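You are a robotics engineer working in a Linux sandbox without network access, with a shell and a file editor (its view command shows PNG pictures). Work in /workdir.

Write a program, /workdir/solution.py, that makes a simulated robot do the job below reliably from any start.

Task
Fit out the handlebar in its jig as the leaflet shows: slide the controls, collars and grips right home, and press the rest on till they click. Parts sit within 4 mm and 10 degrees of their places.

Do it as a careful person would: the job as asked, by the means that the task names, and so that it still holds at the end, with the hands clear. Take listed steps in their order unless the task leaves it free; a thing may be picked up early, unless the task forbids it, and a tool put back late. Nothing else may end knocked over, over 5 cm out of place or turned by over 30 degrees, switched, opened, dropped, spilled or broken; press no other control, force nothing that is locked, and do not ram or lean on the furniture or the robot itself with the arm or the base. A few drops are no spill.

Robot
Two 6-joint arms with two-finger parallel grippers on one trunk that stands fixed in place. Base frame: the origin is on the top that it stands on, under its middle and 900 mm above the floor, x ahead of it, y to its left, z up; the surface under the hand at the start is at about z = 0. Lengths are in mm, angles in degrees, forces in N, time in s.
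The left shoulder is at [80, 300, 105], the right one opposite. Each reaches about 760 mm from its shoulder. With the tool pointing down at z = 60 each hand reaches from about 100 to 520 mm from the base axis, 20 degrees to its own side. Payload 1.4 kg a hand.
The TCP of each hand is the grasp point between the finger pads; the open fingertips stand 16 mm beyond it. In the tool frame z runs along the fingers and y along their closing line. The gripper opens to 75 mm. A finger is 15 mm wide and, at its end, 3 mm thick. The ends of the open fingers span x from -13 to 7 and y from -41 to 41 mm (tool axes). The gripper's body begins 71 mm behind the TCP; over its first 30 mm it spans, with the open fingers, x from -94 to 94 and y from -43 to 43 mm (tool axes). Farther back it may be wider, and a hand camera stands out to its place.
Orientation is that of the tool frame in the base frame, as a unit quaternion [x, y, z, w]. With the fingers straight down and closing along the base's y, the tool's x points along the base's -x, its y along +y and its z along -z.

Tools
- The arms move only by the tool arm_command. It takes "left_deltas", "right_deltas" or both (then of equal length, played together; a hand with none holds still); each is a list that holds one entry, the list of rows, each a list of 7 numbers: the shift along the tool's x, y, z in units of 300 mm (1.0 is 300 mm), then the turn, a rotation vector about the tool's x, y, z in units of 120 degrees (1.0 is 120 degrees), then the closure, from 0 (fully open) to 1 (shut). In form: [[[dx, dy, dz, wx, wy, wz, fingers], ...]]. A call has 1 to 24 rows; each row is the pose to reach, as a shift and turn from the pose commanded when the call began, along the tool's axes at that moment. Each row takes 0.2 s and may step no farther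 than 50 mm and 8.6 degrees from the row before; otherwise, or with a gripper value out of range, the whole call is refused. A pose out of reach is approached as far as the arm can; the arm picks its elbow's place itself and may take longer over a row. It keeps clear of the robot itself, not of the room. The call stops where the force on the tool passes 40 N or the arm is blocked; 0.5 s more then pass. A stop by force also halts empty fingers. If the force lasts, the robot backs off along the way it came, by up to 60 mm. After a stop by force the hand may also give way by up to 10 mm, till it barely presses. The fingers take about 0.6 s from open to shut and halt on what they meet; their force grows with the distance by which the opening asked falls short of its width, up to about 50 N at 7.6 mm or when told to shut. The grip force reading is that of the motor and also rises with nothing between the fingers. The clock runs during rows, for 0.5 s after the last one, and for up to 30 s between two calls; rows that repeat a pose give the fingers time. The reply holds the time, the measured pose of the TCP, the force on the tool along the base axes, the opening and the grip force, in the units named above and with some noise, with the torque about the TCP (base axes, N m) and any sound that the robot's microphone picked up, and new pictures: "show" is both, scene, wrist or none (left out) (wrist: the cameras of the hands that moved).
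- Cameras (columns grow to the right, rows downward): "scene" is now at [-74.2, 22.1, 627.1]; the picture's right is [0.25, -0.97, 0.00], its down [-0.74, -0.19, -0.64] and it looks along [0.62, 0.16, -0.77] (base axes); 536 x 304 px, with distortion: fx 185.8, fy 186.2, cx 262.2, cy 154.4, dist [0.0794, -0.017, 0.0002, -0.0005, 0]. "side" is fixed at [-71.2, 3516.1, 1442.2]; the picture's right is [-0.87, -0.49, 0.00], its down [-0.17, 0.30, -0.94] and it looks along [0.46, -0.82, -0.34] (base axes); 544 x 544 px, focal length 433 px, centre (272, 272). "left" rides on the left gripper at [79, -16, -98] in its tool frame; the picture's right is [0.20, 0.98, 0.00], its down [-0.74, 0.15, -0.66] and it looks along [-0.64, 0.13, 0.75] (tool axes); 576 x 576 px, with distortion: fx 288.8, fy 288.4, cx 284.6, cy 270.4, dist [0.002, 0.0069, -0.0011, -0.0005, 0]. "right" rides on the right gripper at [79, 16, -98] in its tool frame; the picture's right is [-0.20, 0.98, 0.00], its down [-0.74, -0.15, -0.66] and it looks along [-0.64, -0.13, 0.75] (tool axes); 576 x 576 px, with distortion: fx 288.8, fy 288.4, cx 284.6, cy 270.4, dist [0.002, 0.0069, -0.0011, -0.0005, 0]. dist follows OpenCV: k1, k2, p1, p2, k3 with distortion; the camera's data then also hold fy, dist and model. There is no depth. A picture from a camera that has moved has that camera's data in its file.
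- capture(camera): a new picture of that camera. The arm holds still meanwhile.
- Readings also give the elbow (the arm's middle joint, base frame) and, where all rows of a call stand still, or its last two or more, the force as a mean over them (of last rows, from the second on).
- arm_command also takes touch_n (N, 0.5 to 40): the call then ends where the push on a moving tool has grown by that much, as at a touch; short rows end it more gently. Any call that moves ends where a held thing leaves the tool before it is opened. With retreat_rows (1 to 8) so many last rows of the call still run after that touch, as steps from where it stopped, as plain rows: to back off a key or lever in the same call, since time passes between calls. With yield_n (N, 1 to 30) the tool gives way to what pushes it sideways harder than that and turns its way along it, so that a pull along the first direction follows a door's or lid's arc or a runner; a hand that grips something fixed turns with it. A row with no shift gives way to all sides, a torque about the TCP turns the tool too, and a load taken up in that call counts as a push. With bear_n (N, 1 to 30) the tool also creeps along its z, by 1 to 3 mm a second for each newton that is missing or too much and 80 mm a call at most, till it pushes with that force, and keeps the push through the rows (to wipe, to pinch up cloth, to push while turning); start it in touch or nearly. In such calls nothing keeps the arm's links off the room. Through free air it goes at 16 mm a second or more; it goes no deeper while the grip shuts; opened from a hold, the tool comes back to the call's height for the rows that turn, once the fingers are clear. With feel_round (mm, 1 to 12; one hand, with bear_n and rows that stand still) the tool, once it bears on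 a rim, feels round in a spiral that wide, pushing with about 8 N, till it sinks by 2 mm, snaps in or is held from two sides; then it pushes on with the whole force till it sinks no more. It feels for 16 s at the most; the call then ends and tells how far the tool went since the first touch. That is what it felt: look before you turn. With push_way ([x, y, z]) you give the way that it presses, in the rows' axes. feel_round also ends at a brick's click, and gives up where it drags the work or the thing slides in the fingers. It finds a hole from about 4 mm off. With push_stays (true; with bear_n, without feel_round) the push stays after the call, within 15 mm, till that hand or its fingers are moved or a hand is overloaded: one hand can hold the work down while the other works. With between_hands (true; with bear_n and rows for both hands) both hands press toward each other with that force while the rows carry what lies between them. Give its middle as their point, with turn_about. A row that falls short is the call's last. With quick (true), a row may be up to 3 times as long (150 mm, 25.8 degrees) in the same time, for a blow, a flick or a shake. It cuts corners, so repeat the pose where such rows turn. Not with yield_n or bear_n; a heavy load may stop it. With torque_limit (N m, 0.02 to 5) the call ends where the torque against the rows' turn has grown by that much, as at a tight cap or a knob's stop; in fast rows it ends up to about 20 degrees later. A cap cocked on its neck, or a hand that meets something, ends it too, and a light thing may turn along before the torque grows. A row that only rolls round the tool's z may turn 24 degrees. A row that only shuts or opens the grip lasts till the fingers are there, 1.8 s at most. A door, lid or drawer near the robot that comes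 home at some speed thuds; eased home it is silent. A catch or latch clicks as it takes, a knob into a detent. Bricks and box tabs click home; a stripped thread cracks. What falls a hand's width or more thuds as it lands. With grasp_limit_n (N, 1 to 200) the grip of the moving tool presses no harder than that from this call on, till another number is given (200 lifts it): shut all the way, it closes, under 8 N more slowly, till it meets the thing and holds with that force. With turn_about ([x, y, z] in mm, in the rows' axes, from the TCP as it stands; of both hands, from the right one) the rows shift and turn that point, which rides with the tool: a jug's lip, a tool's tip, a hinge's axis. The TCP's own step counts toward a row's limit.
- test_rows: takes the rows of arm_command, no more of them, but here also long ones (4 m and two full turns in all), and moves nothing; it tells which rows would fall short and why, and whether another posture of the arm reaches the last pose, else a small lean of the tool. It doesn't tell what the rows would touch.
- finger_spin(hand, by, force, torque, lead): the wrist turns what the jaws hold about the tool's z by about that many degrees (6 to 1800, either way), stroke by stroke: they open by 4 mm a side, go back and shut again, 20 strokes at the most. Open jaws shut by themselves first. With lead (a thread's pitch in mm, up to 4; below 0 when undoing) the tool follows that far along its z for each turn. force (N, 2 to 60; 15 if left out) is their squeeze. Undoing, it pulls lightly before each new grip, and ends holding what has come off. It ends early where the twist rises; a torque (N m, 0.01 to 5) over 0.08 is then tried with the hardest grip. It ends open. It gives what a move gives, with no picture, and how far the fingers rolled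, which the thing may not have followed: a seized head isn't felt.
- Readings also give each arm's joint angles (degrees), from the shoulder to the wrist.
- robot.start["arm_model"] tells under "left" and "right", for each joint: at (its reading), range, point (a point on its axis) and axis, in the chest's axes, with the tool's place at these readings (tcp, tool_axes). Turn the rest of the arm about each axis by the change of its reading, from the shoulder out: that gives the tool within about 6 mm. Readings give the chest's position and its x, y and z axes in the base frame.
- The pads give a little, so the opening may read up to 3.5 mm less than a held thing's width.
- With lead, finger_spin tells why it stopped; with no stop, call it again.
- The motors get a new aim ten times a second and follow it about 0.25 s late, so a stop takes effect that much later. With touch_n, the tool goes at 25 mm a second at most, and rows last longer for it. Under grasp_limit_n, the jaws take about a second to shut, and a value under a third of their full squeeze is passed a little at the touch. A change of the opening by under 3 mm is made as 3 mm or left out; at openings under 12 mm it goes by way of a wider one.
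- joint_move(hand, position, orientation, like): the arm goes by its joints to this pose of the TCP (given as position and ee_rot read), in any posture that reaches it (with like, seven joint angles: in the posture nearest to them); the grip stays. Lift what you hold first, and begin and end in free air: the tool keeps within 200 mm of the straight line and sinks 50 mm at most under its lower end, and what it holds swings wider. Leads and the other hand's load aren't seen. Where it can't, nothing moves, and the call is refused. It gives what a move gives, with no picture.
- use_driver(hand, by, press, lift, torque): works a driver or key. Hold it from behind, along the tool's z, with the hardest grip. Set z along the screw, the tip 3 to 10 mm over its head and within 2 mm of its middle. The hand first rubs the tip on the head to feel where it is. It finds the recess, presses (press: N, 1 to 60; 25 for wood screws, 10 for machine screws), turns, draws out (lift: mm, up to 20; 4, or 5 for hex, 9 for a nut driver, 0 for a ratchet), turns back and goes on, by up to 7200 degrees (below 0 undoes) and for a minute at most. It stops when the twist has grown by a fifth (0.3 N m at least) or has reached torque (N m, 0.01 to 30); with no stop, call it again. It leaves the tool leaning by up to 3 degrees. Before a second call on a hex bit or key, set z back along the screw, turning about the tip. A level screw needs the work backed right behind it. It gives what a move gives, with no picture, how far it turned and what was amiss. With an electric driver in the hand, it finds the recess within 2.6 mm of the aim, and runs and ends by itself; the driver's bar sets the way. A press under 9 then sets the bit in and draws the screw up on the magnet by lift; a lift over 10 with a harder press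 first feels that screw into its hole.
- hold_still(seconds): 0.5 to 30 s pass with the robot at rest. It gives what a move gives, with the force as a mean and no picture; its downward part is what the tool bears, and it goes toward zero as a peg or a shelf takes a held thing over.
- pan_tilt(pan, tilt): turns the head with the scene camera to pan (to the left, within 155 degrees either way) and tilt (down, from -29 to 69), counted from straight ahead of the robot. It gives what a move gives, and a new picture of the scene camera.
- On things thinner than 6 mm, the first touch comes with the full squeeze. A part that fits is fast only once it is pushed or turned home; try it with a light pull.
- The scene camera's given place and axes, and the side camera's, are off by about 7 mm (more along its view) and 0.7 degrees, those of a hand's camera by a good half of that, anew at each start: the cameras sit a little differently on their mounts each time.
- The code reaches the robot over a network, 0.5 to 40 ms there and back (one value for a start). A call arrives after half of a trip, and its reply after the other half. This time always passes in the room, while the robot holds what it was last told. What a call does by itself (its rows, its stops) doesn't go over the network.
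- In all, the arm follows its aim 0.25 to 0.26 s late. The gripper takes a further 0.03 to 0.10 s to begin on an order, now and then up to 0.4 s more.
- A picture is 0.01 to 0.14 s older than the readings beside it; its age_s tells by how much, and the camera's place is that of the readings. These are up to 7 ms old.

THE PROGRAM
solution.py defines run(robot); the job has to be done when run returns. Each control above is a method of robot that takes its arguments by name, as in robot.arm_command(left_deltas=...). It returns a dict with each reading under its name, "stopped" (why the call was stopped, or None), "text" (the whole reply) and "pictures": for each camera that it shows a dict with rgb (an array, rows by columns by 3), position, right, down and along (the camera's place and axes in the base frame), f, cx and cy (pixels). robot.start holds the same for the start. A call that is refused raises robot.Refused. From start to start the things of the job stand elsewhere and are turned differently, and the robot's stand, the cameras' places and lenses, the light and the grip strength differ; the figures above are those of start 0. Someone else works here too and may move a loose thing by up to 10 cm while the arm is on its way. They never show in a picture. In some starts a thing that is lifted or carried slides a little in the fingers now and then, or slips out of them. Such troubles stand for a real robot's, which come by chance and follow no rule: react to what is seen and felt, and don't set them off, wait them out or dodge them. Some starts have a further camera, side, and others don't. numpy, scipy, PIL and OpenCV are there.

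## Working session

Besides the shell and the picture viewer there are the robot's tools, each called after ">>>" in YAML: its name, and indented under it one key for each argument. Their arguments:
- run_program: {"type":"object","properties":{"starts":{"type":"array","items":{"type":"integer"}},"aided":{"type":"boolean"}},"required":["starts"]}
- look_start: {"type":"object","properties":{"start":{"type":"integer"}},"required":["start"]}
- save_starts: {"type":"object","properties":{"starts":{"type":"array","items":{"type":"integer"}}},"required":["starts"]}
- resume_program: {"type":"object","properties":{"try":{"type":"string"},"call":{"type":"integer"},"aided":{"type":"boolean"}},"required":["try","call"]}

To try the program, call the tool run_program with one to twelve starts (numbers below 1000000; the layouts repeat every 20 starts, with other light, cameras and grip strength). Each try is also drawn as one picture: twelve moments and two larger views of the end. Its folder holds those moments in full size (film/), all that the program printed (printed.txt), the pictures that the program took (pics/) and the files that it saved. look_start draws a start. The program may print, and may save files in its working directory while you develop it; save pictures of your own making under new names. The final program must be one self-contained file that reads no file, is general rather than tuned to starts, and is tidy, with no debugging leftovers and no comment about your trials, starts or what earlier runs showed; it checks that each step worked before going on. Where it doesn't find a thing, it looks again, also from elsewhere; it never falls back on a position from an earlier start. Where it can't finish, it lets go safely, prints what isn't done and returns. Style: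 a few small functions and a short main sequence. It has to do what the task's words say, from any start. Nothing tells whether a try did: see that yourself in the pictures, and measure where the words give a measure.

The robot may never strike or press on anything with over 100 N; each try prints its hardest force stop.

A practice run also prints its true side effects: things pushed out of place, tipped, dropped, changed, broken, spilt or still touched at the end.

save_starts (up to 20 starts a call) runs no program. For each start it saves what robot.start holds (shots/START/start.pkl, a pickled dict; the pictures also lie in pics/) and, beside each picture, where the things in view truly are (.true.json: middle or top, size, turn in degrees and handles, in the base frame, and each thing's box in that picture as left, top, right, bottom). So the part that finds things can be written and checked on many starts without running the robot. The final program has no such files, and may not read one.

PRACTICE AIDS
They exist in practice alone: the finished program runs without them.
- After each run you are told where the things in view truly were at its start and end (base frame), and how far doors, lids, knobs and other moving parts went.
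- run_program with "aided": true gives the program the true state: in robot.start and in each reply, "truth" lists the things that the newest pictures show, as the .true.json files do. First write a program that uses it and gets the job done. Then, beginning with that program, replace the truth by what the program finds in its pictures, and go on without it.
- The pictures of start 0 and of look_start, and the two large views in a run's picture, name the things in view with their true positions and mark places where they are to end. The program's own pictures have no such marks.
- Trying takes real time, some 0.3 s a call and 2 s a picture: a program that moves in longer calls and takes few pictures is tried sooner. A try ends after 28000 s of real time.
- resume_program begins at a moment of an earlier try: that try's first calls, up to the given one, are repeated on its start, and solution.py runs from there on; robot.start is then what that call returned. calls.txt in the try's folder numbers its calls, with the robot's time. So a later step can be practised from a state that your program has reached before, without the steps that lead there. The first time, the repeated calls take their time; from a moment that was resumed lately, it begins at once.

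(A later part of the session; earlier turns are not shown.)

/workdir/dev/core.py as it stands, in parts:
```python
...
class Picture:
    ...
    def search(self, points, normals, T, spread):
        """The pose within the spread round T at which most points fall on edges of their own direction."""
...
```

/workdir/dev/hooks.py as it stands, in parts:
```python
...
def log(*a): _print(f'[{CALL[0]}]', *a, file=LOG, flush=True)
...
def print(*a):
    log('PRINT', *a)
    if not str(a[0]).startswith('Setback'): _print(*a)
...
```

>>> run_program:
  starts: [133,134,135,136,137,138,139,140,141,142]
  aided: true

```text
start 133: the program ran to its end; ended at 630 s after 297 calls; force stops 0; side effects: none; picture: runs/029_start133/film.png
truly, at the start (base frame, mm): brass bell middle [374.0, 212.0, 42.0], turned -90.0 degrees; hand brake lever middle [309.0, 340.0, 33.0], turned -90.0 degrees; light switch middle [381.0, 102.0, 35.0], turned -90.0 degrees; thumb throttle middle [310.0, -200.0, 33.0], turned -90.0 degrees; grip collar middle [240.0, 308.0, 28.0], turned 162.0 degrees; ribbed grip middle [382.0, 358.0, 28.0], turned 180.0 degrees; ribbed grip middle [382.0, -254.0, 28.0], turned -180.0 degrees; bar end cap middle [240.0, 356.0, 28.0], turned 174.0 degrees; speed display middle [378.0, 158.0, 19.0], turned -90.0 degrees; display cover middle [308.0, -276.0, 21.0], turned -90.0 degrees; power key middle [360.0, -174.0, 20.0], turned -90.0 degrees; front lamp middle [379.0, 267.0, 32.0], turned -90.0 degrees; turn signal middle [336.0, -142.0, 24.0], turned -90.0 degrees; turn signal middle [388.0, -142.0, 24.0], turned -90.0 degrees; crimp press sliding table middle [540.0, -360.0, 38.0], slid to 120.0 (shut 0.0, open 120.0); wheel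 hub middle [320.0, -470.0, 19.0], turned 0.0 degrees
truly, at the end (base frame, mm): brass bell middle [247.0, 135.0, 98.0], turned -91.0 degrees; hand brake lever middle [267.0, 209.0, 87.0], turned -88.0 degrees; light switch middle [381.0, 102.0, 35.0], turned -90.0 degrees; thumb throttle middle [310.0, -200.0, 33.0], turned -90.0 degrees; grip collar middle [251.0, 176.0, 93.0], turned -12.0 degrees; ribbed grip middle [382.0, 358.0, 29.0], turned 180.0 degrees; grip collar middle [240.0, -204.0, 28.0], turned 0.0 degrees; ribbed grip middle [382.0, -254.0, 28.0], turned -180.0 degrees; bar end cap middle [240.0, -252.0, 28.0], turned 0.0 degrees; speed display middle [378.0, 158.0, 19.0], turned -90.0 degrees; display cover middle [308.0, -276.0, 21.0], turned -90.0 degrees; power key middle [360.0, -174.0, 20.0], turned -90.0 degrees; front lamp middle [378.0, 267.0, 32.0], turned -90.0 degrees; turn signal middle [336.0, -142.0, 24.0], turned -90.0 degrees; turn signal middle [388.0, -142.0, 24.0], turned -90.0 degrees; bare handlebar middle [265.0, 70.0, 68.0], turned -91.0 degrees
truly, parts that move: crimp press sliding table slides from 0 (shut) to 120 (open) mm: 120 at the start, 120 to 120 on the way, 120 at the end; pack charger mode dial turns from 0 (shut) to 120 (open) degrees: 0 at the start, 0 to 0 on the way, 0 at the end; load tester load button slides from 0 (shut) to 3 (open) mm: -0 at the start, -0 to -0 on the way, -0 at the end; wheel hub bearing slides from 0 (shut) to 7 (open) mm: 0 at the start, 0 to 0 on the way, 0 at the end

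start 134: the program ran to its end; ended at 652 s after 304 calls; force stops 0; side effects: none; picture: runs/029_start134/film.png
truly, at the start (base frame, mm): brass bell middle [374.0, 212.0, 42.0], turned -90.0 degrees; hand brake lever middle [309.0, 340.0, 33.0], turned -90.0 degrees; light switch middle [381.0, 102.0, 35.0], turned -90.0 degrees; thumb throttle middle [310.0, -200.0, 33.0], turned -90.0 degrees; grip collar middle [240.0, 308.0, 28.0], turned 162.0 degrees; ribbed grip middle [382.0, 358.0, 28.0], turned 180.0 degrees; grip collar middle [240.0, -204.0, 28.0], turned -5.0 degrees; ribbed grip middle [382.0, -254.0, 28.0], turned -180.0 degrees; bar end cap middle [240.0, 356.0, 28.0], turned 174.0 degrees; bar end cap middle [240.0, -252.0, 28.0], turned 174.0 degrees; speed display middle [378.0, 158.0, 19.0], turned -90.0 degrees; display cover middle [308.0, -276.0, 21.0], turned -90.0 degrees; power key middle [360.0, -174.0, 20.0], turned -90.0 degrees; front lamp middle [379.0, 267.0, 32.0], turned -90.0 degrees; turn signal middle [336.0, -142.0, 24.0], turned -90.0 degrees; turn signal middle [388.0, -142.0, 24.0], turned -90.0 degrees
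truly, at the end (base frame, mm): brass bell middle [245.0, 135.0, 98.0], turned -89.0 degrees; hand brake lever middle [265.0, 208.0, 87.0], turned -89.0 degrees; light switch middle [381.0, 102.0, 35.0], turned -90.0 degrees; thumb throttle middle [310.0, -200.0, 33.0], turned -90.0 degrees; grip collar middle [249.0, 175.0, 93.0], turned 1.0 degrees; ribbed grip middle [382.0, 358.0, 29.0], turned 180.0 degrees; grip collar middle [240.0, -204.0, 28.0], turned 0.0 degrees; ribbed grip middle [382.0, -254.0, 29.0], turned -180.0 degrees; bar end cap middle [240.0, 356.0, 28.0], turned 180.0 degrees; bar end cap middle [240.0, -252.0, 28.0], turned 0.0 degrees; speed display middle [378.0, 158.0, 19.0], turned -90.0 degrees; display cover middle [308.0, -276.0, 21.0], turned -90.0 degrees; power key middle [360.0, -174.0, 20.0], turned -90.0 degrees; front lamp middle [378.0, 267.0, 32.0], turned -90.0 degrees; turn signal middle [336.0, -142.0, 24.0], turned -90.0 degrees; turn signal middle [388.0, -142.0, 24.0], turned -90.0 degrees

start 135: the program ran to its end; ended at 543 s after 267 calls; force stops 0; side effects: none; picture: runs/029_start135/film.png
truly, at the start (base frame, mm): brass bell middle [374.0, 212.0, 42.0], turned -90.0 degrees; hand brake lever middle [309.0, 340.0, 33.0], turned -90.0 degrees; light switch middle [381.0, 102.0, 35.0], turned -90.0 degrees; thumb throttle middle [310.0, -200.0, 33.0], turned -90.0 degrees; grip collar middle [240.0, 308.0, 28.0], turned 162.0 degrees; ribbed grip middle [382.0, 358.0, 28.0], turned 180.0 degrees; grip collar middle [240.0, -204.0, 28.0], turned -5.0 degrees; ribbed grip middle [382.0, -254.0, 28.0], turned -180.0 degrees; bar end cap middle [240.0, 356.0, 28.0], turned 174.0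 degrees; bar end cap middle [240.0, -252.0, 28.0], turned 174.0 degrees; speed display middle [378.0, 158.0, 19.0], turned -90.0 degrees; display cover middle [308.0, -276.0, 21.0], turned -90.0 degrees; power key middle [360.0, -174.0, 20.0], turned -90.0 degrees; front lamp middle [379.0, 267.0, 32.0], turned -90.0 degrees; turn signal middle [336.0, -142.0, 24.0], turned -90.0 degrees; turn signal middle [388.0, -142.0, 24.0], turned -90.0 degrees
truly, at the end (base frame, mm): brass bell middle [248.0, 209.0, 32.0], turned -82.0 degrees; hand brake lever middle [309.0, 340.0, 33.0], turned -90.0 degrees; light switch middle [381.0, 102.0, 35.0], turned -90.0 degrees; thumb throttle middle [310.0, -200.0, 33.0], turned -90.0 degrees; grip collar middle [240.0, 308.0, 28.0], turned 171.0 degrees; ribbed grip middle [382.0, 358.0, 28.0], turned 180.0 degrees; grip collar middle [240.0, -204.0, 28.0], turned -5.0 degrees; ribbed grip middle [382.0, -254.0, 28.0], turned -180.0 degrees; bar end cap middle [240.0, 356.0, 28.0], turned 174.0 degrees; bar end cap middle [240.0, -252.0, 28.0], turned 174.0 degrees; speed display middle [378.0, 158.0, 19.0], turned -90.0 degrees; display cover middle [308.0, -276.0, 21.0], turned -90.0 degrees; power key middle [360.0, -174.0, 20.0], turned -90.0 degrees; front lamp middle [379.0, 267.0, 32.0], turned -90.0 degrees; turn signal middle [336.0, -142.0, 24.0], turned -90.0 degrees; turn signal middle [388.0, -142.0, 24.0], turned -90.0 degrees
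^^^^^
  File "solution.py", line 1302, in persist
    raise Setback(f"the {step[0].name} could not be {'found' if step[0].pose is None else 'fitted'}")
<run_path>.Setback: the bell could not be found

start 136: the program ran to its end; ended at 638 s after 299 calls; force stops 0; side effects: none; picture: runs/029_start136/film.png
truly, at the start (base frame, mm): brass bell middle [374.0, 212.0, 42.0], turned -90.0 degrees; hand brake lever middle [309.0, 340.0, 33.0], turned -90.0 degrees; light switch middle [381.0, 102.0, 35.0], turned -90.0 degrees; thumb throttle middle [310.0, -200.0, 33.0], turned -90.0 degrees; grip collar middle [240.0, 308.0, 28.0], turned 162.0 degrees; ribbed grip middle [382.0, 358.0, 28.0], turned 180.0 degrees; grip collar middle [240.0, -204.0, 28.0], turned -5.0 degrees; ribbed grip middle [382.0, -254.0, 28.0], turned -180.0 degrees; bar end cap middle [240.0, 356.0, 28.0], turned 174.0 degrees; bar end cap middle [240.0, -252.0, 28.0], turned 174.0 degrees; speed display middle [378.0, 158.0, 19.0], turned -90.0 degrees; display cover middle [308.0, -276.0, 21.0], turned -90.0 degrees; power key middle [360.0, -174.0, 20.0], turned -90.0 degrees; front lamp middle [379.0, 267.0, 32.0], turned -90.0 degrees; turn signal middle [336.0, -142.0, 24.0], turned -90.0 degrees; turn signal middle [388.0, -142.0, 24.0], turned -90.0 degrees
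truly, at the end (base frame, mm): brass bell middle [248.0, 135.0, 99.0], turned -91.0 degrees; hand brake lever middle [268.0, 212.0, 87.0], turned -89.0 degrees; light switch middle [381.0, 102.0, 35.0], turned -90.0 degrees; thumb throttle middle [310.0, -200.0, 33.0], turned -90.0 degrees; grip collar middle [251.0, 179.0, 93.0], turned -2.0 degrees; ribbed grip middle [382.0, 357.0, 29.0], turned 180.0 degrees; grip collar middle [240.0, -204.0, 28.0], turned 0.0 degrees; ribbed grip middle [382.0, -254.0, 29.0], turned -180.0 degrees; bar end cap middle [240.0, 356.0, 28.0], turned 179.0 degrees; bar end cap middle [240.0, -252.0, 28.0], turned 0.0 degrees; speed display middle [378.0, 158.0, 19.0], turned -90.0 degrees; display cover middle [308.0, -276.0, 21.0], turned -90.0 degrees; power key middle [360.0, -174.0, 20.0], turned -90.0 degrees; front lamp middle [378.0, 267.0, 32.0], turned -90.0 degrees; turn signal middle [336.0, -142.0, 24.0], turned -90.0 degrees; turn signal middle [388.0, -142.0, 24.0], turned -90.0 degrees

start 137: the program ran to its end; ended at 654 s after 303 calls; force stops 0; side effects: none; picture: runs/029_start137/film.png
truly, at the start (base frame, mm): brass bell middle [374.0, 212.0, 42.0], turned -90.0 degrees; hand brake lever middle [309.0, 340.0, 33.0], turned -90.0 degrees; light switch middle [381.0, 102.0, 35.0], turned -90.0 degrees; thumb throttle middle [310.0, -200.0, 33.0], turned -90.0 degrees; grip collar middle [240.0, 308.0, 28.0], turned 162.0 degrees; ribbed grip middle [382.0, 358.0, 28.0], turned 180.0 degrees; grip collar middle [240.0, -204.0, 28.0], turned -5.0 degrees; ribbed grip middle [382.0, -254.0, 28.0], turned -180.0 degrees; bar end cap middle [240.0, 356.0, 28.0], turned 174.0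 degrees; bar end cap middle [240.0, -252.0, 28.0], turned 174.0 degrees; speed display middle [378.0, 158.0, 19.0], turned -90.0 degrees; display cover middle [308.0, -276.0, 21.0], turned -90.0 degrees; power key middle [360.0, -174.0, 20.0], turned -90.0 degrees; front lamp middle [379.0, 267.0, 32.0], turned -90.0 degrees; turn signal middle [336.0, -142.0, 24.0], turned -90.0 degrees; turn signal middle [388.0, -142.0, 24.0], turned -90.0 degrees
truly, at the end (base frame, mm): brass bell middle [246.0, 135.0, 98.0], turned -89.0 degrees; hand brake lever middle [266.0, 202.0, 86.0], turned -89.0 degrees; light switch middle [381.0, 102.0, 35.0], turned -90.0 degrees; thumb throttle middle [310.0, -200.0, 33.0], turned -90.0 degrees; grip collar middle [249.0, 170.0, 93.0], turned 7.0 degrees; ribbed grip middle [382.0, 358.0, 29.0], turned 180.0 degrees; grip collar middle [240.0, -204.0, 28.0], turned 0.0 degrees; ribbed grip middle [382.0, -254.0, 28.0], turned -180.0 degrees; bar end cap middle [240.0, 356.0, 28.0], turned 179.0 degrees; bar end cap middle [240.0, -252.0, 28.0], turned 0.0 degrees; speed display middle [378.0, 158.0, 19.0], turned -90.0 degrees; display cover middle [308.0, -276.0, 21.0], turned -90.0 degrees; power key middle [360.0, -174.0, 20.0], turned -90.0 degrees; front lamp middle [378.0, 267.0, 32.0], turned -90.0 degrees; turn signal middle [336.0, -142.0, 24.0], turned -90.0 degrees; turn signal middle [388.0, -142.0, 24.0], turned -90.0 degrees

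start 138: the program ran to its end; ended at 655 s after 303 calls; force stops 0; side effects: none; picture: runs/029_start138/film.png
truly, at the start (base frame, mm): brass bell middle [374.0, 212.0, 42.0], turned -90.0 degrees; hand brake lever middle [309.0, 340.0, 33.0], turned -90.0 degrees; light switch middle [381.0, 102.0, 35.0], turned -90.0 degrees; thumb throttle middle [310.0, -200.0, 33.0], turned -90.0 degrees; grip collar middle [240.0, 308.0, 28.0], turned 162.0 degrees; ribbed grip middle [382.0, 358.0, 28.0], turned 180.0 degrees; grip collar middle [240.0, -204.0, 28.0], turned -5.0 degrees; ribbed grip middle [382.0, -254.0, 28.0], turned -180.0 degrees; bar end cap middle [240.0, 356.0, 28.0], turned 174.0 degrees; bar end cap middle [240.0, -252.0, 28.0], turned 174.0 degrees; speed display middle [378.0, 158.0, 19.0], turned -90.0 degrees; display cover middle [308.0, -276.0, 21.0], turned -90.0 degrees; power key middle [360.0, -174.0, 20.0], turned -90.0 degrees; front lamp middle [379.0, 267.0, 32.0], turned -90.0 degrees; turn signal middle [336.0, -142.0, 24.0], turned -90.0 degrees; turn signal middle [388.0, -142.0, 24.0], turned -90.0 degrees
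truly, at the end (base frame, mm): brass bell middle [245.0, 135.0, 98.0], turned -89.0 degrees; hand brake lever middle [264.0, 210.0, 87.0], turned -88.0 degrees; light switch middle [381.0, 102.0, 35.0], turned -90.0 degrees; thumb throttle middle [310.0, -200.0, 33.0], turned -90.0 degrees; grip collar middle [248.0, 176.0, 93.0], turned 0.0 degrees; ribbed grip middle [382.0, 358.0, 29.0], turned 180.0 degrees; grip collar middle [240.0, -204.0, 28.0], turned 0.0 degrees; ribbed grip middle [382.0, -254.0, 29.0], turned -180.0 degrees; bar end cap middle [240.0, 356.0, 28.0], turned 179.0 degrees; bar end cap middle [240.0, -252.0, 28.0], turned 1.0 degrees; speed display middle [378.0, 158.0, 19.0], turned -90.0 degrees; display cover middle [308.0, -276.0, 21.0], turned -90.0 degrees; power key middle [360.0, -174.0, 20.0], turned -90.0 degrees; front lamp middle [378.0, 267.0, 32.0], turned -90.0 degrees; turn signal middle [336.0, -142.0, 24.0], turned -90.0 degrees; turn signal middle [388.0, -142.0, 24.0], turned -90.0 degrees

start 139: the program ran to its end; ended at 595 s after 294 calls; force stops 0; side effects: none; picture: runs/029_start139/film.png
truly, at the start (base frame, mm): brass bell middle [374.0, 212.0, 42.0], turned -90.0 degrees; hand brake lever middle [309.0, 340.0, 33.0], turned -90.0 degrees; light switch middle [381.0, 102.0, 35.0], turned -90.0 degrees; thumb throttle middle [310.0, -200.0, 33.0], turned -90.0 degrees; grip collar middle [240.0, 308.0, 28.0], turned 162.0 degrees; ribbed grip middle [382.0, 358.0, 28.0], turned 180.0 degrees; grip collar middle [240.0, -204.0, 28.0], turned -5.0 degrees; ribbed grip middle [382.0, -254.0, 28.0], turned -180.0 degrees; bar end cap middle [240.0, 356.0, 28.0], turned 174.0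 degrees; bar end cap middle [240.0, -252.0, 28.0], turned 174.0 degrees; speed display middle [378.0, 158.0, 19.0], turned -90.0 degrees; display cover middle [308.0, -276.0, 21.0], turned -90.0 degrees; power key middle [360.0, -174.0, 20.0], turned -90.0 degrees; front lamp middle [379.0, 267.0, 32.0], turned -90.0 degrees; turn signal middle [336.0, -142.0, 24.0], turned -90.0 degrees; turn signal middle [388.0, -142.0, 24.0], turned -90.0 degrees
truly, at the end (base frame, mm): brass bell middle [374.0, 192.0, 35.0], turned -90.0 degrees; hand brake lever middle [309.0, 340.0, 33.0], turned -90.0 degrees; light switch middle [381.0, 102.0, 35.0], turned -90.0 degrees; thumb throttle middle [310.0, -200.0, 33.0], turned -90.0 degrees; grip collar middle [240.0, 308.0, 28.0], turned 169.0 degrees; ribbed grip middle [382.0, 358.0, 28.0], turned 180.0 degrees; grip collar middle [240.0, -204.0, 28.0], turned -6.0 degrees; ribbed grip middle [382.0, -254.0, 28.0], turned -180.0 degrees; bar end cap middle [240.0, 356.0, 28.0], turned 174.0 degrees; bar end cap middle [240.0, -252.0, 28.0], turned 174.0 degrees; speed display middle [378.0, 158.0, 19.0], turned -90.0 degrees; display cover middle [308.0, -276.0, 21.0], turned -90.0 degrees; power key middle [360.0, -174.0, 20.0], turned -90.0 degrees; front lamp middle [379.0, 267.0, 32.0], turned -90.0 degrees; turn signal middle [336.0, -142.0, 24.0], turned -90.0 degrees; turn signal middle [388.0, -142.0, 24.0], turned -90.0 degrees
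^^^^^
  File "solution.py", line 1302, in persist
    raise Setback(f"the {step[0].name} could not be {'found' if step[0].pose is None else 'fitted'}")
<run_path>.Setback: the bell could not be found

start 140: the program ran to its end; ended at 645 s after 305 calls; force stops 0; side effects: none; picture: runs/029_start140/film.png
truly, at the start (base frame, mm): brass bell middle [374.0, 212.0, 42.0], turned -90.0 degrees; hand brake lever middle [309.0, 340.0, 33.0], turned -90.0 degrees; light switch middle [381.0, 102.0, 35.0], turned -90.0 degrees; thumb throttle middle [310.0, -200.0, 33.0], turned -90.0 degrees; grip collar middle [240.0, 308.0, 28.0], turned 162.0 degrees; ribbed grip middle [382.0, 358.0, 28.0], turned 180.0 degrees; grip collar middle [240.0, -204.0, 28.0], turned -5.0 degrees; ribbed grip middle [382.0, -254.0, 28.0], turned -180.0 degrees; bar end cap middle [240.0, 356.0, 28.0], turned 174.0 degrees; bar end cap middle [240.0, -252.0, 28.0], turned 174.0 degrees; speed display middle [378.0, 158.0, 19.0], turned -90.0 degrees; display cover middle [308.0, -276.0, 21.0], turned -90.0 degrees; power key middle [360.0, -174.0, 20.0], turned -90.0 degrees; front lamp middle [379.0, 267.0, 32.0], turned -90.0 degrees; turn signal middle [336.0, -142.0, 24.0], turned -90.0 degrees; turn signal middle [388.0, -142.0, 24.0], turned -90.0 degrees
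truly, at the end (base frame, mm): brass bell middle [247.0, 135.0, 98.0], turned -90.0 degrees; hand brake lever middle [267.0, 207.0, 87.0], turned -87.0 degrees; light switch middle [381.0, 102.0, 35.0], turned -90.0 degrees; thumb throttle middle [310.0, -200.0, 33.0], turned -90.0 degrees; grip collar middle [251.0, 174.0, 93.0], turned -4.0 degrees; ribbed grip middle [382.0, 357.0, 28.0], turned 180.0 degrees; grip collar middle [240.0, -204.0, 28.0], turned 0.0 degrees; ribbed grip middle [382.0, -254.0, 28.0], turned -180.0 degrees; bar end cap middle [240.0, 356.0, 28.0], turned 174.0 degrees; bar end cap middle [240.0, -252.0, 28.0], turned 0.0 degrees; speed display middle [378.0, 158.0, 19.0], turned -90.0 degrees; display cover middle [308.0, -276.0, 21.0], turned -90.0 degrees; power key middle [360.0, -174.0, 20.0], turned -90.0 degrees; front lamp middle [378.0, 267.0, 32.0], turned -90.0 degrees; turn signal middle [336.0, -142.0, 24.0], turned -90.0 degrees; turn signal middle [388.0, -142.0, 24.0], turned -90.0 degrees

start 141: the program ran to its end; ended at 629 s after 293 calls; force stops 0; side effects: none; picture: runs/029_start141/film.png
truly, at the start (base frame, mm): brass bell middle [374.0, 212.0, 42.0], turned -90.0 degrees; hand brake lever middle [309.0, 340.0, 33.0], turned -90.0 degrees; light switch middle [381.0, 102.0, 35.0], turned -90.0 degrees; thumb throttle middle [310.0, -200.0, 33.0], turned -90.0 degrees; grip collar middle [240.0, 308.0, 28.0], turned 162.0 degrees; ribbed grip middle [382.0, 358.0, 28.0], turned 180.0 degrees; grip collar middle [240.0, -204.0, 28.0], turned -5.0 degrees; ribbed grip middle [382.0, -254.0, 28.0], turned -180.0 degrees; bar end cap middle [240.0, 356.0, 28.0], turned 174.0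 degrees; bar end cap middle [240.0, -252.0, 28.0], turned 174.0 degrees; speed display middle [378.0, 158.0, 19.0], turned -90.0 degrees; display cover middle [308.0, -276.0, 21.0], turned -90.0 degrees; power key middle [360.0, -174.0, 20.0], turned -90.0 degrees; front lamp middle [379.0, 267.0, 32.0], turned -90.0 degrees; turn signal middle [336.0, -142.0, 24.0], turned -90.0 degrees; turn signal middle [388.0, -142.0, 24.0], turned -90.0 degrees
truly, at the end (base frame, mm): brass bell middle [245.0, 135.0, 98.0], turned -89.0 degrees; hand brake lever middle [265.0, 205.0, 87.0], turned -88.0 degrees; light switch middle [381.0, 102.0, 35.0], turned -90.0 degrees; thumb throttle middle [310.0, -200.0, 33.0], turned -90.0 degrees; grip collar middle [249.0, 172.0, 93.0], turned 1.0 degrees; ribbed grip middle [382.0, 358.0, 29.0], turned 180.0 degrees; grip collar middle [240.0, -204.0, 28.0], turned 0.0 degrees; ribbed grip middle [382.0, -254.0, 29.0], turned -180.0 degrees; bar end cap middle [240.0, 356.0, 28.0], turned 180.0 degrees; bar end cap middle [240.0, -252.0, 28.0], turned 1.0 degrees; speed display middle [378.0, 158.0, 19.0], turned -90.0 degrees; display cover middle [308.0, -276.0, 21.0], turned -90.0 degrees; power key middle [360.0, -174.0, 20.0], turned -90.0 degrees; front lamp middle [378.0, 267.0, 32.0], turned -90.0 degrees; turn signal middle [336.0, -142.0, 24.0], turned -90.0 degrees; turn signal middle [388.0, -142.0, 24.0], turned -90.0 degrees

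start 142: the program ran to its end; ended at 638 s after 303 calls; force stops 0; side effects: none; picture: runs/029_start142/film.png
truly, at the start (base frame, mm): brass bell middle [374.0, 212.0, 42.0], turned -90.0 degrees; hand brake lever middle [309.0, 340.0, 33.0], turned -90.0 degrees; light switch middle [381.0, 102.0, 35.0], turned -90.0 degrees; thumb throttle middle [310.0, -200.0, 33.0], turned -90.0 degrees; grip collar middle [240.0, 308.0, 28.0], turned 162.0 degrees; ribbed grip middle [382.0, 358.0, 28.0], turned 180.0 degrees; grip collar middle [240.0, -204.0, 28.0], turned -5.0 degrees; ribbed grip middle [382.0, -254.0, 28.0], turned -180.0 degrees; bar end cap middle [240.0, 356.0, 28.0], turned 174.0 degrees; bar end cap middle [240.0, -252.0, 28.0], turned 174.0 degrees; speed display middle [378.0, 158.0, 19.0], turned -90.0 degrees; display cover middle [308.0, -276.0, 21.0], turned -90.0 degrees; power key middle [360.0, -174.0, 20.0], turned -90.0 degrees; front lamp middle [379.0, 267.0, 32.0], turned -90.0 degrees; turn signal middle [336.0, -142.0, 24.0], turned -90.0 degrees; turn signal middle [388.0, -142.0, 24.0], turned -90.0 degrees
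truly, at the end (base frame, mm): brass bell middle [247.0, 135.0, 98.0], turned -91.0 degrees; hand brake lever middle [268.0, 205.0, 87.0], turned -90.0 degrees; light switch middle [381.0, 102.0, 35.0], turned -90.0 degrees; thumb throttle middle [310.0, -200.0, 33.0], turned -90.0 degrees; grip collar middle [251.0, 172.0, 93.0], turned 0.0 degrees; ribbed grip middle [382.0, 358.0, 28.0], turned 180.0 degrees; grip collar middle [240.0, -204.0, 28.0], turned -3.0 degrees; ribbed grip middle [382.0, -254.0, 28.0], turned -180.0 degrees; bar end cap middle [240.0, 356.0, 28.0], turned 174.0 degrees; bar end cap middle [240.0, -252.0, 28.0], turned 174.0 degrees; speed display middle [378.0, 158.0, 19.0], turned -90.0 degrees; display cover middle [308.0, -276.0, 21.0], turned -90.0 degrees; power key middle [360.0, -174.0, 20.0], turned -90.0 degrees; front lamp middle [378.0, 267.0, 32.0], turned -90.0 degrees; turn signal middle [336.0, -142.0, 24.0], turned -90.0 degrees; turn signal middle [388.0, -142.0, 24.0], turned -90.0 degrees
```

```bash
cd /workdir; for s in 135 139; do echo == $s; grep -v -E "found|TEXT joint F|survey" runs/029_start$s/log.txt | sed 's/  */ /g' | cut -c1-190 | head -16; done; cat dev/t99.py | head -30
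```

```text
== 135
[24] >> pick
[24] PLAN bell left t 46.6 lean 15 yaw [-92, -90] 37.2 merit 0.22 
[26] seen bell q j75 69 rel [127.9 76.9 -56.3 0. 0.2 0.5] tcp [-1.4 5.9 66.2] f [-4.2 0.4 -2.1] op 52.9 true-est [ 0.1 0.1 -0.2] yaw -90.0 tilt 0
[29] seen bell q j79 72 rel [128.9 78.6 -56.2 0.1 0.1 0.9] tcp [-0.7 2.5 36.8] f [-0.4 -0.7 0.2] op 52.9 true-est [-0.8 -1.6 -0.3] yaw -90.0 tilt 0
[31] seen bell q j76 70 rel [129.2 78.6 -55.9 0.1 0. 0.7] tcp [ 0.5 3.8 34.6] f [-0.3 0.4 2.5] op 52.9 true-est [-1.1 -1.6 -0.5] yaw -90.0 tilt 0
[33] TEXT arm_c stopped in row 10 (left hand): the held thing left the tool; the commanded pose is now the measured one F [-1.0, -0.1, -2.1] [-0.3, 0.4, 0.1]
[34] TEXT joint F [-0.5, -0.3, 0.4] [0.7, 0.5, -0.1]
[34] SETBACK in pick the hand was stopped
[34] PRINT Setback: the hand was stopped.
[34] >> recover
[35] TEXT joint F [0.3, -0.5, 0.3] [0.8, -0.3, 0.8]
[36] SETBACK in see_held the bell slipped out of the fingers
[57] >> pick
[57] SETBACK in reach_for there is no room to take the bell
[57] SETBACK in pick there is no room to take the bell
[57] PRINT Setback: there is no room to take the bell.
== 139
[24] >> pick
[24] PLAN bell left t 46.5 lean 15 yaw [-85, -90] 37.2 merit 0.48 
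[26] seen bell q j76 67 rel [127.5 76.1 -56.2 -0.3 -0. 0.4] tcp [-2.9 4.6 64.3] f [-4. 0.8 -2.1] op 52.8 true-est [ 0.6 0.8 -0.2] yaw -90.0 tilt 0
[29] seen bell q 70 rel [128.2 76.3 -56.4 -0.2 -0.1 0.4] tcp [ 0.5 2.4 35.7] f [0.7 0.1 0.7] op 52.8 true-est [-0. 0.6 -0. ] yaw -90.0 tilt 0
[32] held bell q j71 70 69 rel [128.1 76.8 -27.7 0.6 1.3 0.8] tcp [-0.4 2.5 35.1] f [ 0. 0.5 -2.5] op 37.1 true-est [-0.4 0.4 0.4] yaw -90.0 tilt 1
[33] TEXT arm_c stopped in row 7 (left hand): the held thing left the tool; the commanded pose is now the measured one F [0.5, -0.7, 1.6] [-0.3, 1.0, -1.1]
[34] TEXT joint F [0.2, -0.4, 0.3] [-0.1, -0.9, -0.2]
[34] PRINT Setback: the hand was stopped.
[34] >> recover
[35] TEXT joint F [-0.4, 1.0, -0.5] [-0.2, -0.3, -0.3]
[36] SETBACK in see_held the bell slipped out of the fingers
[57] >> pick
[57] PLAN bell left t 136.4 lean 15 yaw [-87, -90] 37.2 merit 0.23 
[59] UNSEEN bell q j72 44 rel [132.6 76.5 -56. 0. 0. 3.5] tcp [ 0.9 5.4 66.3] f [-3.2 1.4 -2.2] op 53.5 true-est [-8.4 3.5 6.5] yaw -91.0 tilt 0
[59] SETBACK in reach_for the bell is not where it was
[59] SETBACK in pick the bell is not where it was
# slip-outs: "held thing left the tool" with the fingers shut on a part
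import sys,glob,re,pickle,os
for d in sorted(glob.glob('/workdir/runs/0*_start*')):
    if not os.path.exists(d+'/rec.pkl') or not os.path.exists(d+'/log.txt'): continue
    try: rec=pickle.load(open(d+'/rec.pkl','rb'))['rec']
    except Exception: continue
    ev=[(0,'')]; pl=[(0,'')]
    for l in open(d+'/log.txt'):
        m=re.match(r'\[(\d+)\] PLAN (.*?) (left|right) t',l)
        if m: pl.append((int(m[1]),m[2]))
        m=re.match(r'\[(\d+)\] >> (\w+)',l)
        if m: ev.append((int(m[1]),m[2]))
    for i,(n,k,r) in enumerate(rec):
        if 'left the tool' in (r.get('stopped') or '') and 'grasp_limit_n' not in k:
            s='left' if 'left hand' in r['stopped'] else 'right'
            print(d[-12:],i+1,[p for p in pl if p[0]<=i][-1],[p for p in ev if p[0]<=i][-1],r['stopped'][11:18],'p',[round(x) for x in r[s+'_position']],'op',r[s+'_opening'],rec[i-1][2][s+'_opening'],r.get('heard'))
```

```bash
cd /workdir; cat > dev/t102.py <<'E'
import re,glob,collections,numpy as np,sys
R=collections.defaultdict(list); err=collections.defaultdict(list)
for d in sorted(glob.glob('runs/%s_*'%sys.argv[1])):
    row=[]
    for l in open(d+'/log.txt'):
        m=re.search(r'STATE (\w+) true (\S+) \[(.*?)\] (\S+) seen (\S+) \[(.*?)\] q (\S+)',l)
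        if m and m.group(1)!='low':
            R[m.group(1)].append(float(m.group(2))); err[m.group(1)[1:]].append((float(m.group(2)),float(m.group(5)),float(m.group(7))))
            row.append(('' if 'free' in m.group(1) else ' '+m.group(1)[0])+('>' if 'free' in m.group(1) else '')+'%d'%float(m.group(2)))
    print(d[-3:],''.join(row))
for k in sorted(R): print(k,np.round(np.mean(R[k]),1),sorted(int(x) for x in R[k]))
for k,v in err.items():
    v=np.array(v); print(k,[(t,np.round(v[v[:,0]==t,1].mean(),1),np.round(v[v[:,0]==t,1].std(),1)) for t in np.unique(v[:,0])],v[:,2].mean())
E
python dev/t102.py 029
```

```text
133  s10 E3>8 F6>6 G2>8 A5>7 B2>8 C8>8 D5>6 E5>9 F6>6 G3>8 A3>10 B3>7 C6>10 D7>7
134  s9 G3>9 A5>5 B2>8 C8>8 D7>7 E4>8 F5>8 G2>8 A3>8 B1>8 C8>8 D6>8 E3>10 F6>9
135 
136  s9 E3>8 F4>8 G2>8 A4>9 B3>8 C9>9 D6>6 E4>8 F7>7 G2>8 A3>10 B3>8 C7>9 D8>8
137  s10 D7>8 E3>8 F5>6 G2>8 A4>8 B3>8 C9>8 D6>6 E4>8 F4>8 G2>8 A4>8 B2>9 C8>8
138  s9 D8>8 E2>10 F6>6 G2>8 A4>8 B2>8 C8>8 D6>8 E3>8 F4>8 G2>7 A3>8 B2>7 C8>8
139 
140  s9 E4>9 F5>7 G2>8 A4>9 B3>7 C6>6 D5>6 E5>8 F4>10 G5>8 A4>9 B4>6 C6>7 D6>6
141  s9 B4>8 C8>8 D6>8 E4>8 F5>8 G2>7 A3>8 B2>7 C8>8 D6>6 E2>8 F4>8 G2>8 A4>8
142  s9 C8>8 D5>8 E4>9 F7>7 G2>8 A5>9 B4>6 C8>8 D6>6 E3>8 F3>9 G3>8 A5>7 B2>8
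Afree 8.2 [5, 7, 7, 8, 8, 8, 8, 8, 8, 8, 9, 9, 9, 9, 10, 10]
Aheld 3.9 [3, 3, 3, 3, 3, 4, 4, 4, 4, 4, 4, 4, 5, 5, 5, 5]
Bfree 7.6 [6, 6, 7, 7, 7, 7, 8, 8, 8, 8, 8, 8, 8, 8, 8, 9]
Bheld 2.6 [1, 2, 2, 2, 2, 2, 2, 2, 3, 3, 3, 3, 3, 4, 4, 4]
Cfree 8.1 [6, 7, 8, 8, 8, 8, 8, 8, 8, 8, 8, 8, 8, 9, 9, 10]
Cheld 7.7 [6, 6, 6, 7, 8, 8, 8, 8, 8, 8, 8, 8, 8, 8, 9, 9]
Dfree 7.0 [6, 6, 6, 6, 6, 6, 6, 7, 7, 8, 8, 8, 8, 8, 8, 8]
Dheld 6.2 [5, 5, 5, 6, 6, 6, 6, 6, 6, 6, 6, 7, 7, 7, 8, 8]
Efree 8.4 [8, 8, 8, 8, 8, 8, 8, 8, 8, 8, 8, 9, 9, 9, 10, 10]
Eheld 3.5 [2, 2, 3, 3, 3, 3, 3, 3, 4, 4, 4, 4, 4, 4, 5, 5]
Ffree 7.6 [6, 6, 6, 6, 7, 7, 7, 8, 8, 8, 8, 8, 8, 9, 9, 10]
Fheld 5.1 [3, 4, 4, 4, 4, 4, 5, 5, 5, 5, 6, 6, 6, 6, 7, 7]
Gfree 7.9 [7, 7, 8, 8, 8, 8, 8, 8, 8, 8, 8, 8, 8, 8, 8, 9]
Gheld 2.4 [2, 2, 2, 2, 2, 2, 2, 2, 2, 2, 2, 2, 3, 3, 3, 5]
start 9.2 [9, 9, 9, 9, 9, 9, 10, 10]
tart [(np.float64(9.0), np.float64(10.5), np.float64(0.7)), (np.float64(10.0), np.float64(9.3), np.float64(1.1))] 0.76
held [(np.float64(1.0), np.float64(7.5), np.float64(0.0)), (np.float64(2.0), np.float64(4.5), np.float64(1.8)), (np.float64(3.0), np.float64(4.8), np.float64(1.7)), (np.float64(4.0), np.float64(4.9), np.float64(1.8)), (np.float64(5.0), np.float64(5.8), np.float64(1.5)), (np.float64(6.0), np.float64(8.6), np.float64(2.3)), (np.float64(7.0), np.float64(9.9), np.float64(2.3)), (np.float64(8.0), np.float64(9.5), np.float64(2.1)), (np.float64(9.0), np.float64(8.6), np.float64(1.8))] 0.6517857142857143
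free [(np.float64(5.0), np.float64(7.1), np.float64(0.0)), (np.float64(6.0), np.float64(7.0), np.float64(0.5)), (np.float64(7.0), np.float64(7.8), np.float64(0.6)), (np.float64(8.0), np.float64(8.6), np.float64(0.6)), (np.float64(9.0), np.float64(9.5), np.float64(0.6)), (np.float64(10.0), np.float64(9.8), np.float64(0.5))] 0.7477678571428571
```

```bash
cd /workdir; export OMP_NUM_THREADS=1 OPENBLAS_NUM_THREADS=1; python dev/t99.py 2>&1 | cut -c1-170; cat > dev/t103.py <<'E'
# slides: true z of the held part relative to the tool's reading between the grasp and the later looks
import re,glob,numpy as np
for d in sorted(glob.glob('runs/02[0-9]_*')):
    try: L=open(d+'/log.txt').read().split('\n')
    except: continue
    prev=None; mode=''
    for l in L:
        m=re.match(r'\[(\d+)\] >> (\w+)',l)
        if m: mode=m[2]
        m=re.match(r'\[(\d+)\] (held|seen) (.*?) q .* tcp \[(.*?)\] .* op (\S+)(?: true-est \[(.*?)\].* tilt (\S+))?',l)
        if m:
            t=np.array(m[4].split(),float); e=np.array((m[6] or '0 0 0').split(),float)
            if prev and prev[0]==m[3] and m[2]=='held' and mode=='pick':
                dz=t[2]-prev[1][2]-(e[2]-prev[2][2])
                if dz>2.6: print(d[5:],m[1],m[3],'slid',(t-prev[1]).round(1),'dz %.1f'%dz,'tilt',m[7],'op',m[5])
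            prev=(m[3],t,e)
E
python dev/t103.py | cut -c1-150 | head -70
```

```text
/017_start32 223 (215, 'right grip') (215, 'pick') row 2 ( p [383, -257, 35] op 29.8 48.5 None
/017_start32 266 (256, 'left grip') (256, 'pick') row 2 ( p [383, 358, 34] op 29.6 48.5 None
/017_start34 213 (206, 'right grip') (206, 'pick') row 1 ( p [382, -258, 36] op 29.7 48.4 None
/017_start34 256 (248, 'left grip') (248, 'pick') row 2 ( p [383, 362, 36] op 29.9 48.4 None
/017_start39 211 (203, 'right grip') (203, 'pick') row 3 ( p [383, -253, 36] op 30.4 48.6 None
/017_start39 212 (203, 'right grip') (203, 'pick') ght han p [383, -253, 36] op 30.0 30.4 None
/017_start39 221 (215, 'right grip') (215, 'pick') row 1 ( p [384, -253, 38] op 29.3 48.3 None
/017_start39 230 (225, 'right grip') (225, 'pick') row 2 ( p [384, -253, 36] op 29.6 48.3 None
/017_start39 244 (234, 'right grip') (234, 'pick') row 2 ( p [383, -254, 38] op 29.6 48.6 None
/017_start39 288 (276, 'left grip') (276, 'pick') row 2 ( p [384, 357, 31] op 29.6 48.6 None
/017_start39 302 (292, 'left grip') (292, 'pick') row 2 ( p [384, 359, 35] op 29.3 48.6 None
/017_start39 313 (306, 'left grip') (306, 'pick') row 2 ( p [384, 358, 34] op 29.3 48.3 None
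/017_start39 323 (317, 'left grip') (317, 'pick') row 2 ( p [384, 358, 34] op 29.6 48.3 None
/017_start40 202 (196, 'right grip') (196, 'pick') row 2 ( p [381, -259, 34] op 30.1 48.5 None
/017_start40 245 (237, 'left grip') (237, 'pick') row 2 ( p [378, 366, 34] op 30.1 48.5 None
/017_start44 228 (222, 'left grip') (222, 'pick') row 2 ( p [383, 358, 34] op 29.6 48.5 None
/017_start45 201 (196, 'right grip') (196, 'pick') row 2 ( p [385, -255, 37] op 30.0 48.5 None
/017_start45 210 (205, 'right grip') (205, 'pick') row 3 ( p [385, -255, 36] op 30.0 49.0 None
/017_start47 127 (118, 'brake lever') (118, 'pick') row 5 ( p [269, 313, 139] op 0.0 58.8 None
/017_start48 208 (200, 'right grip') (200, 'pick') row 2 ( p [384, -256, 38] op 30.1 48.4 None
/017_start48 252 (240, 'left grip') (240, 'pick') row 2 ( p [384, 359, 31] op 29.4 48.4 None
/017_start48 266 (256, 'left grip') (256, 'pick') row 2 ( p [384, 358, 37] op 29.8 48.4 None
/017_start49 254 (244, 'right grip') (244, 'pick') row 2 ( p [385, -254, 39] op 30.0 48.4 None
/017_start49 294 (286, 'left grip') (286, 'pick') row 2 ( p [382, 362, 35] op 29.7 48.4 None
/017_start50 224 (214, 'right grip') (214, 'pick') row 2 ( p [385, -254, 37] op 29.4 48.4 None
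/017_start50 234 (228, 'right grip') (228, 'pick') row 2 ( p [384, -254, 39] op 29.7 48.4 None
/017_start51 206 (197, 'right grip') (197, 'pick') row 2 ( p [384, -257, 35] op 29.9 48.4 None
/019_start59 170 (157, 'key') (157, 'pick') row 5 ( p [351, -161, 176] op 0.0 13.0 None
/022_start74 145 (134, 'brake lever') (134, 'pick') row 7 ( p [310, 294, 78] op 0.0 59.0 None
/023_start88 343 (334, 'display') (334, 'pick') row 8 ( p [380, 164, 66] op 0.0 48.7 None
025_start100 78 (67, 'bell') (67, 'pick') row 9 ( p [375, 217, 104] op 0.0 36.9 None
025_start108 358 (350, 'left grip') (350, 'pick') row 5 ( p [384, 357, 54] op 30.1 30.4 None
027_start100 338 (329, 'left end cap') (329, 'pick') row 6 ( p [245, 315, 106] op 0.0 30.7 None
027_start100 700 (364, 'left end cap') (696, 'recover') row 6 ( p [246, 320, 105] op 0.0 30.4 None
028_start127 514 (501, 'right signal') (501, 'pick') row 6 ( p [353, -82, 126] op 0.0 18.4 None
029_start135 33 (24, 'bell') (24, 'pick') row 10  p [380, 220, 99] op 0.0 36.5 None
029_start139 33 (24, 'bell') (24, 'pick') row 7 ( p [324, 261, 174] op 0.0 37.1 None
022_start72 331 display slid [ 0.  -0.2 -0.2] dz 2.7 tilt 1 op 48.6
022_start77 473 display slid [ 1.9 -0.4  0.1] dz 4.1 tilt 1 op 49.0
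023_start85 364 display slid [0.  0.1 0. ] dz 3.8 tilt 1 op 48.7
025_start100 819 display slid [-2.3 -0.2 -0.8] dz 2.7 tilt 1 op 50.2
025_start106 266 brake lever slid [-3.  -1.6  1.2] dz 2.8 tilt 11 op 58.2
028_start127 482 lamp slid [ 0.  -0.9  2.2] dz 3.7 tilt 1 op 32.0
028_start129 49 light switch slid [0.2 1.4 1.6] dz 2.8 tilt 1 op 40.1
```

```bash
cd /workdir; cat > dev/t103.py <<'E'
# slides: where the held part sits in the tool, from the grasp to the look before the insertion
import re,glob,numpy as np,collections
A=collections.defaultdict(list)
for d in sorted(glob.glob('runs/02[02-9]_*')):
    try: L=open(d+'/log.txt').read().split('\n')
    except: continue
    prev=None; mode=''; first=None; row={}
    for l in L:
        m=re.match(r'\[(\d+)\] >> (\w+)',l)
        if m: mode=m[2]
        m=re.match(r'\[(\d+)\] (held|seen) (.*?) q .* tcp \[(.*?)\] .* op (\S+)(?: true-est \[(.*?)\].* tilt (\S+))?',l)
        if m:
            t=np.array(m[4].split(),float); e=np.array((m[6] or '0 0 0').split(),float)
            if m[2]=='seen': first=(m[3],t,e)
            elif first and first[0]==m[3] and mode=='pick':
                row.setdefault(m[3],[]); 
                if len(row[m[3]])<2: row[m[3]].append((t[2]-first[1][2],t[2]-first[1][2]-(e[2]-first[2][2]),float(m[7] or 0)))
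    for k,v in row.items(): A[k].append((d[5:],v[-1]))
for k,v in A.items():
    a=np.array([x[1] for x in v]); med=np.median(a,0); s=1.48*np.median(abs(a-med),0)
    print(k,len(v),med.round(1),s.round(1),[(x[0][2:].replace('_start',':'),)+tuple(np.round(x[1],1).tolist()) for x in v if (x[1][0]-med[0]>max(3*s[0],1.2)) or x[1][2]-med[2]>5][:7])
E
python dev/t103.py | cut -c1-330
```

```text
light switch 72 [-0.3  0.4  1. ] [0.4 0.9 0. ] [('3:94', 1.7, 2.6, 1.0), ('8:129', 1.6, 3.4, 1.0)]
bell 81 [-0.2  0.6  1. ] [0.1 0.7 0. ] []
throttle 72 [0.1 0.3 1. ] [0.1 0.7 0. ] []
brake lever 77 [ 0.4 -0.4  2. ] [0.3 0.7 0. ] []
right collar 69 [ 0.3  0.3 90. ] [0.1 0.6 0. ] []
left collar 77 [ 0.1 -0.1 90. ] [0.1 0.9 0. ] []
right grip 69 [ 0.2 -0.6 90. ] [0.3 1.6 0. ] []
left grip 68 [ 0.6  0.3 90. ] [0.3 0.7 0. ] []
right end cap 67 [ 0.1 -0.1 90. ] [0.1 0.7 0. ] []
left end cap 67 [ 0.2 -0.  89. ] [0.1 0.7 0. ] [('7:100', -2.5, -3.9, 153.0)]
display 65 [-0.2  0.8  1. ] [0.1 0.9 0. ] []
cover 63 [ 0.1 -1.3  2. ] [0.1 0.7 0. ] [('3:89', 2.3, 1.8, 3.0)]
key 65 [-0.2 -0.9  2. ] [0.1 0.7 0. ] [('5:101', 0.6, -0.1, 10.0), ('5:102', -1.2, -1.9, 8.0), ('5:108', -2.2, -2.0, 11.0), ('5:111', -0.3, -1.0, 8.0), ('7:112', 1.1, 0.9, 7.0), ('7:117', 1.6, -0.2, 12.0)]
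lamp 58 [ 0.  -0.5  1. ] [0.1 0.9 0. ] [('7:114', 1.2, 2.0, 1.0), ('8:127', 2.6, 1.6, 1.0)]
right signal 58 [-0.1 -0.7  1. ] [0.1 1.2 0. ] [('8:127', 0.0, 1.0, 90.0)]
left signal 55 [-0.1 -0.7  0. ] [0.3 1.2 0. ] []
```

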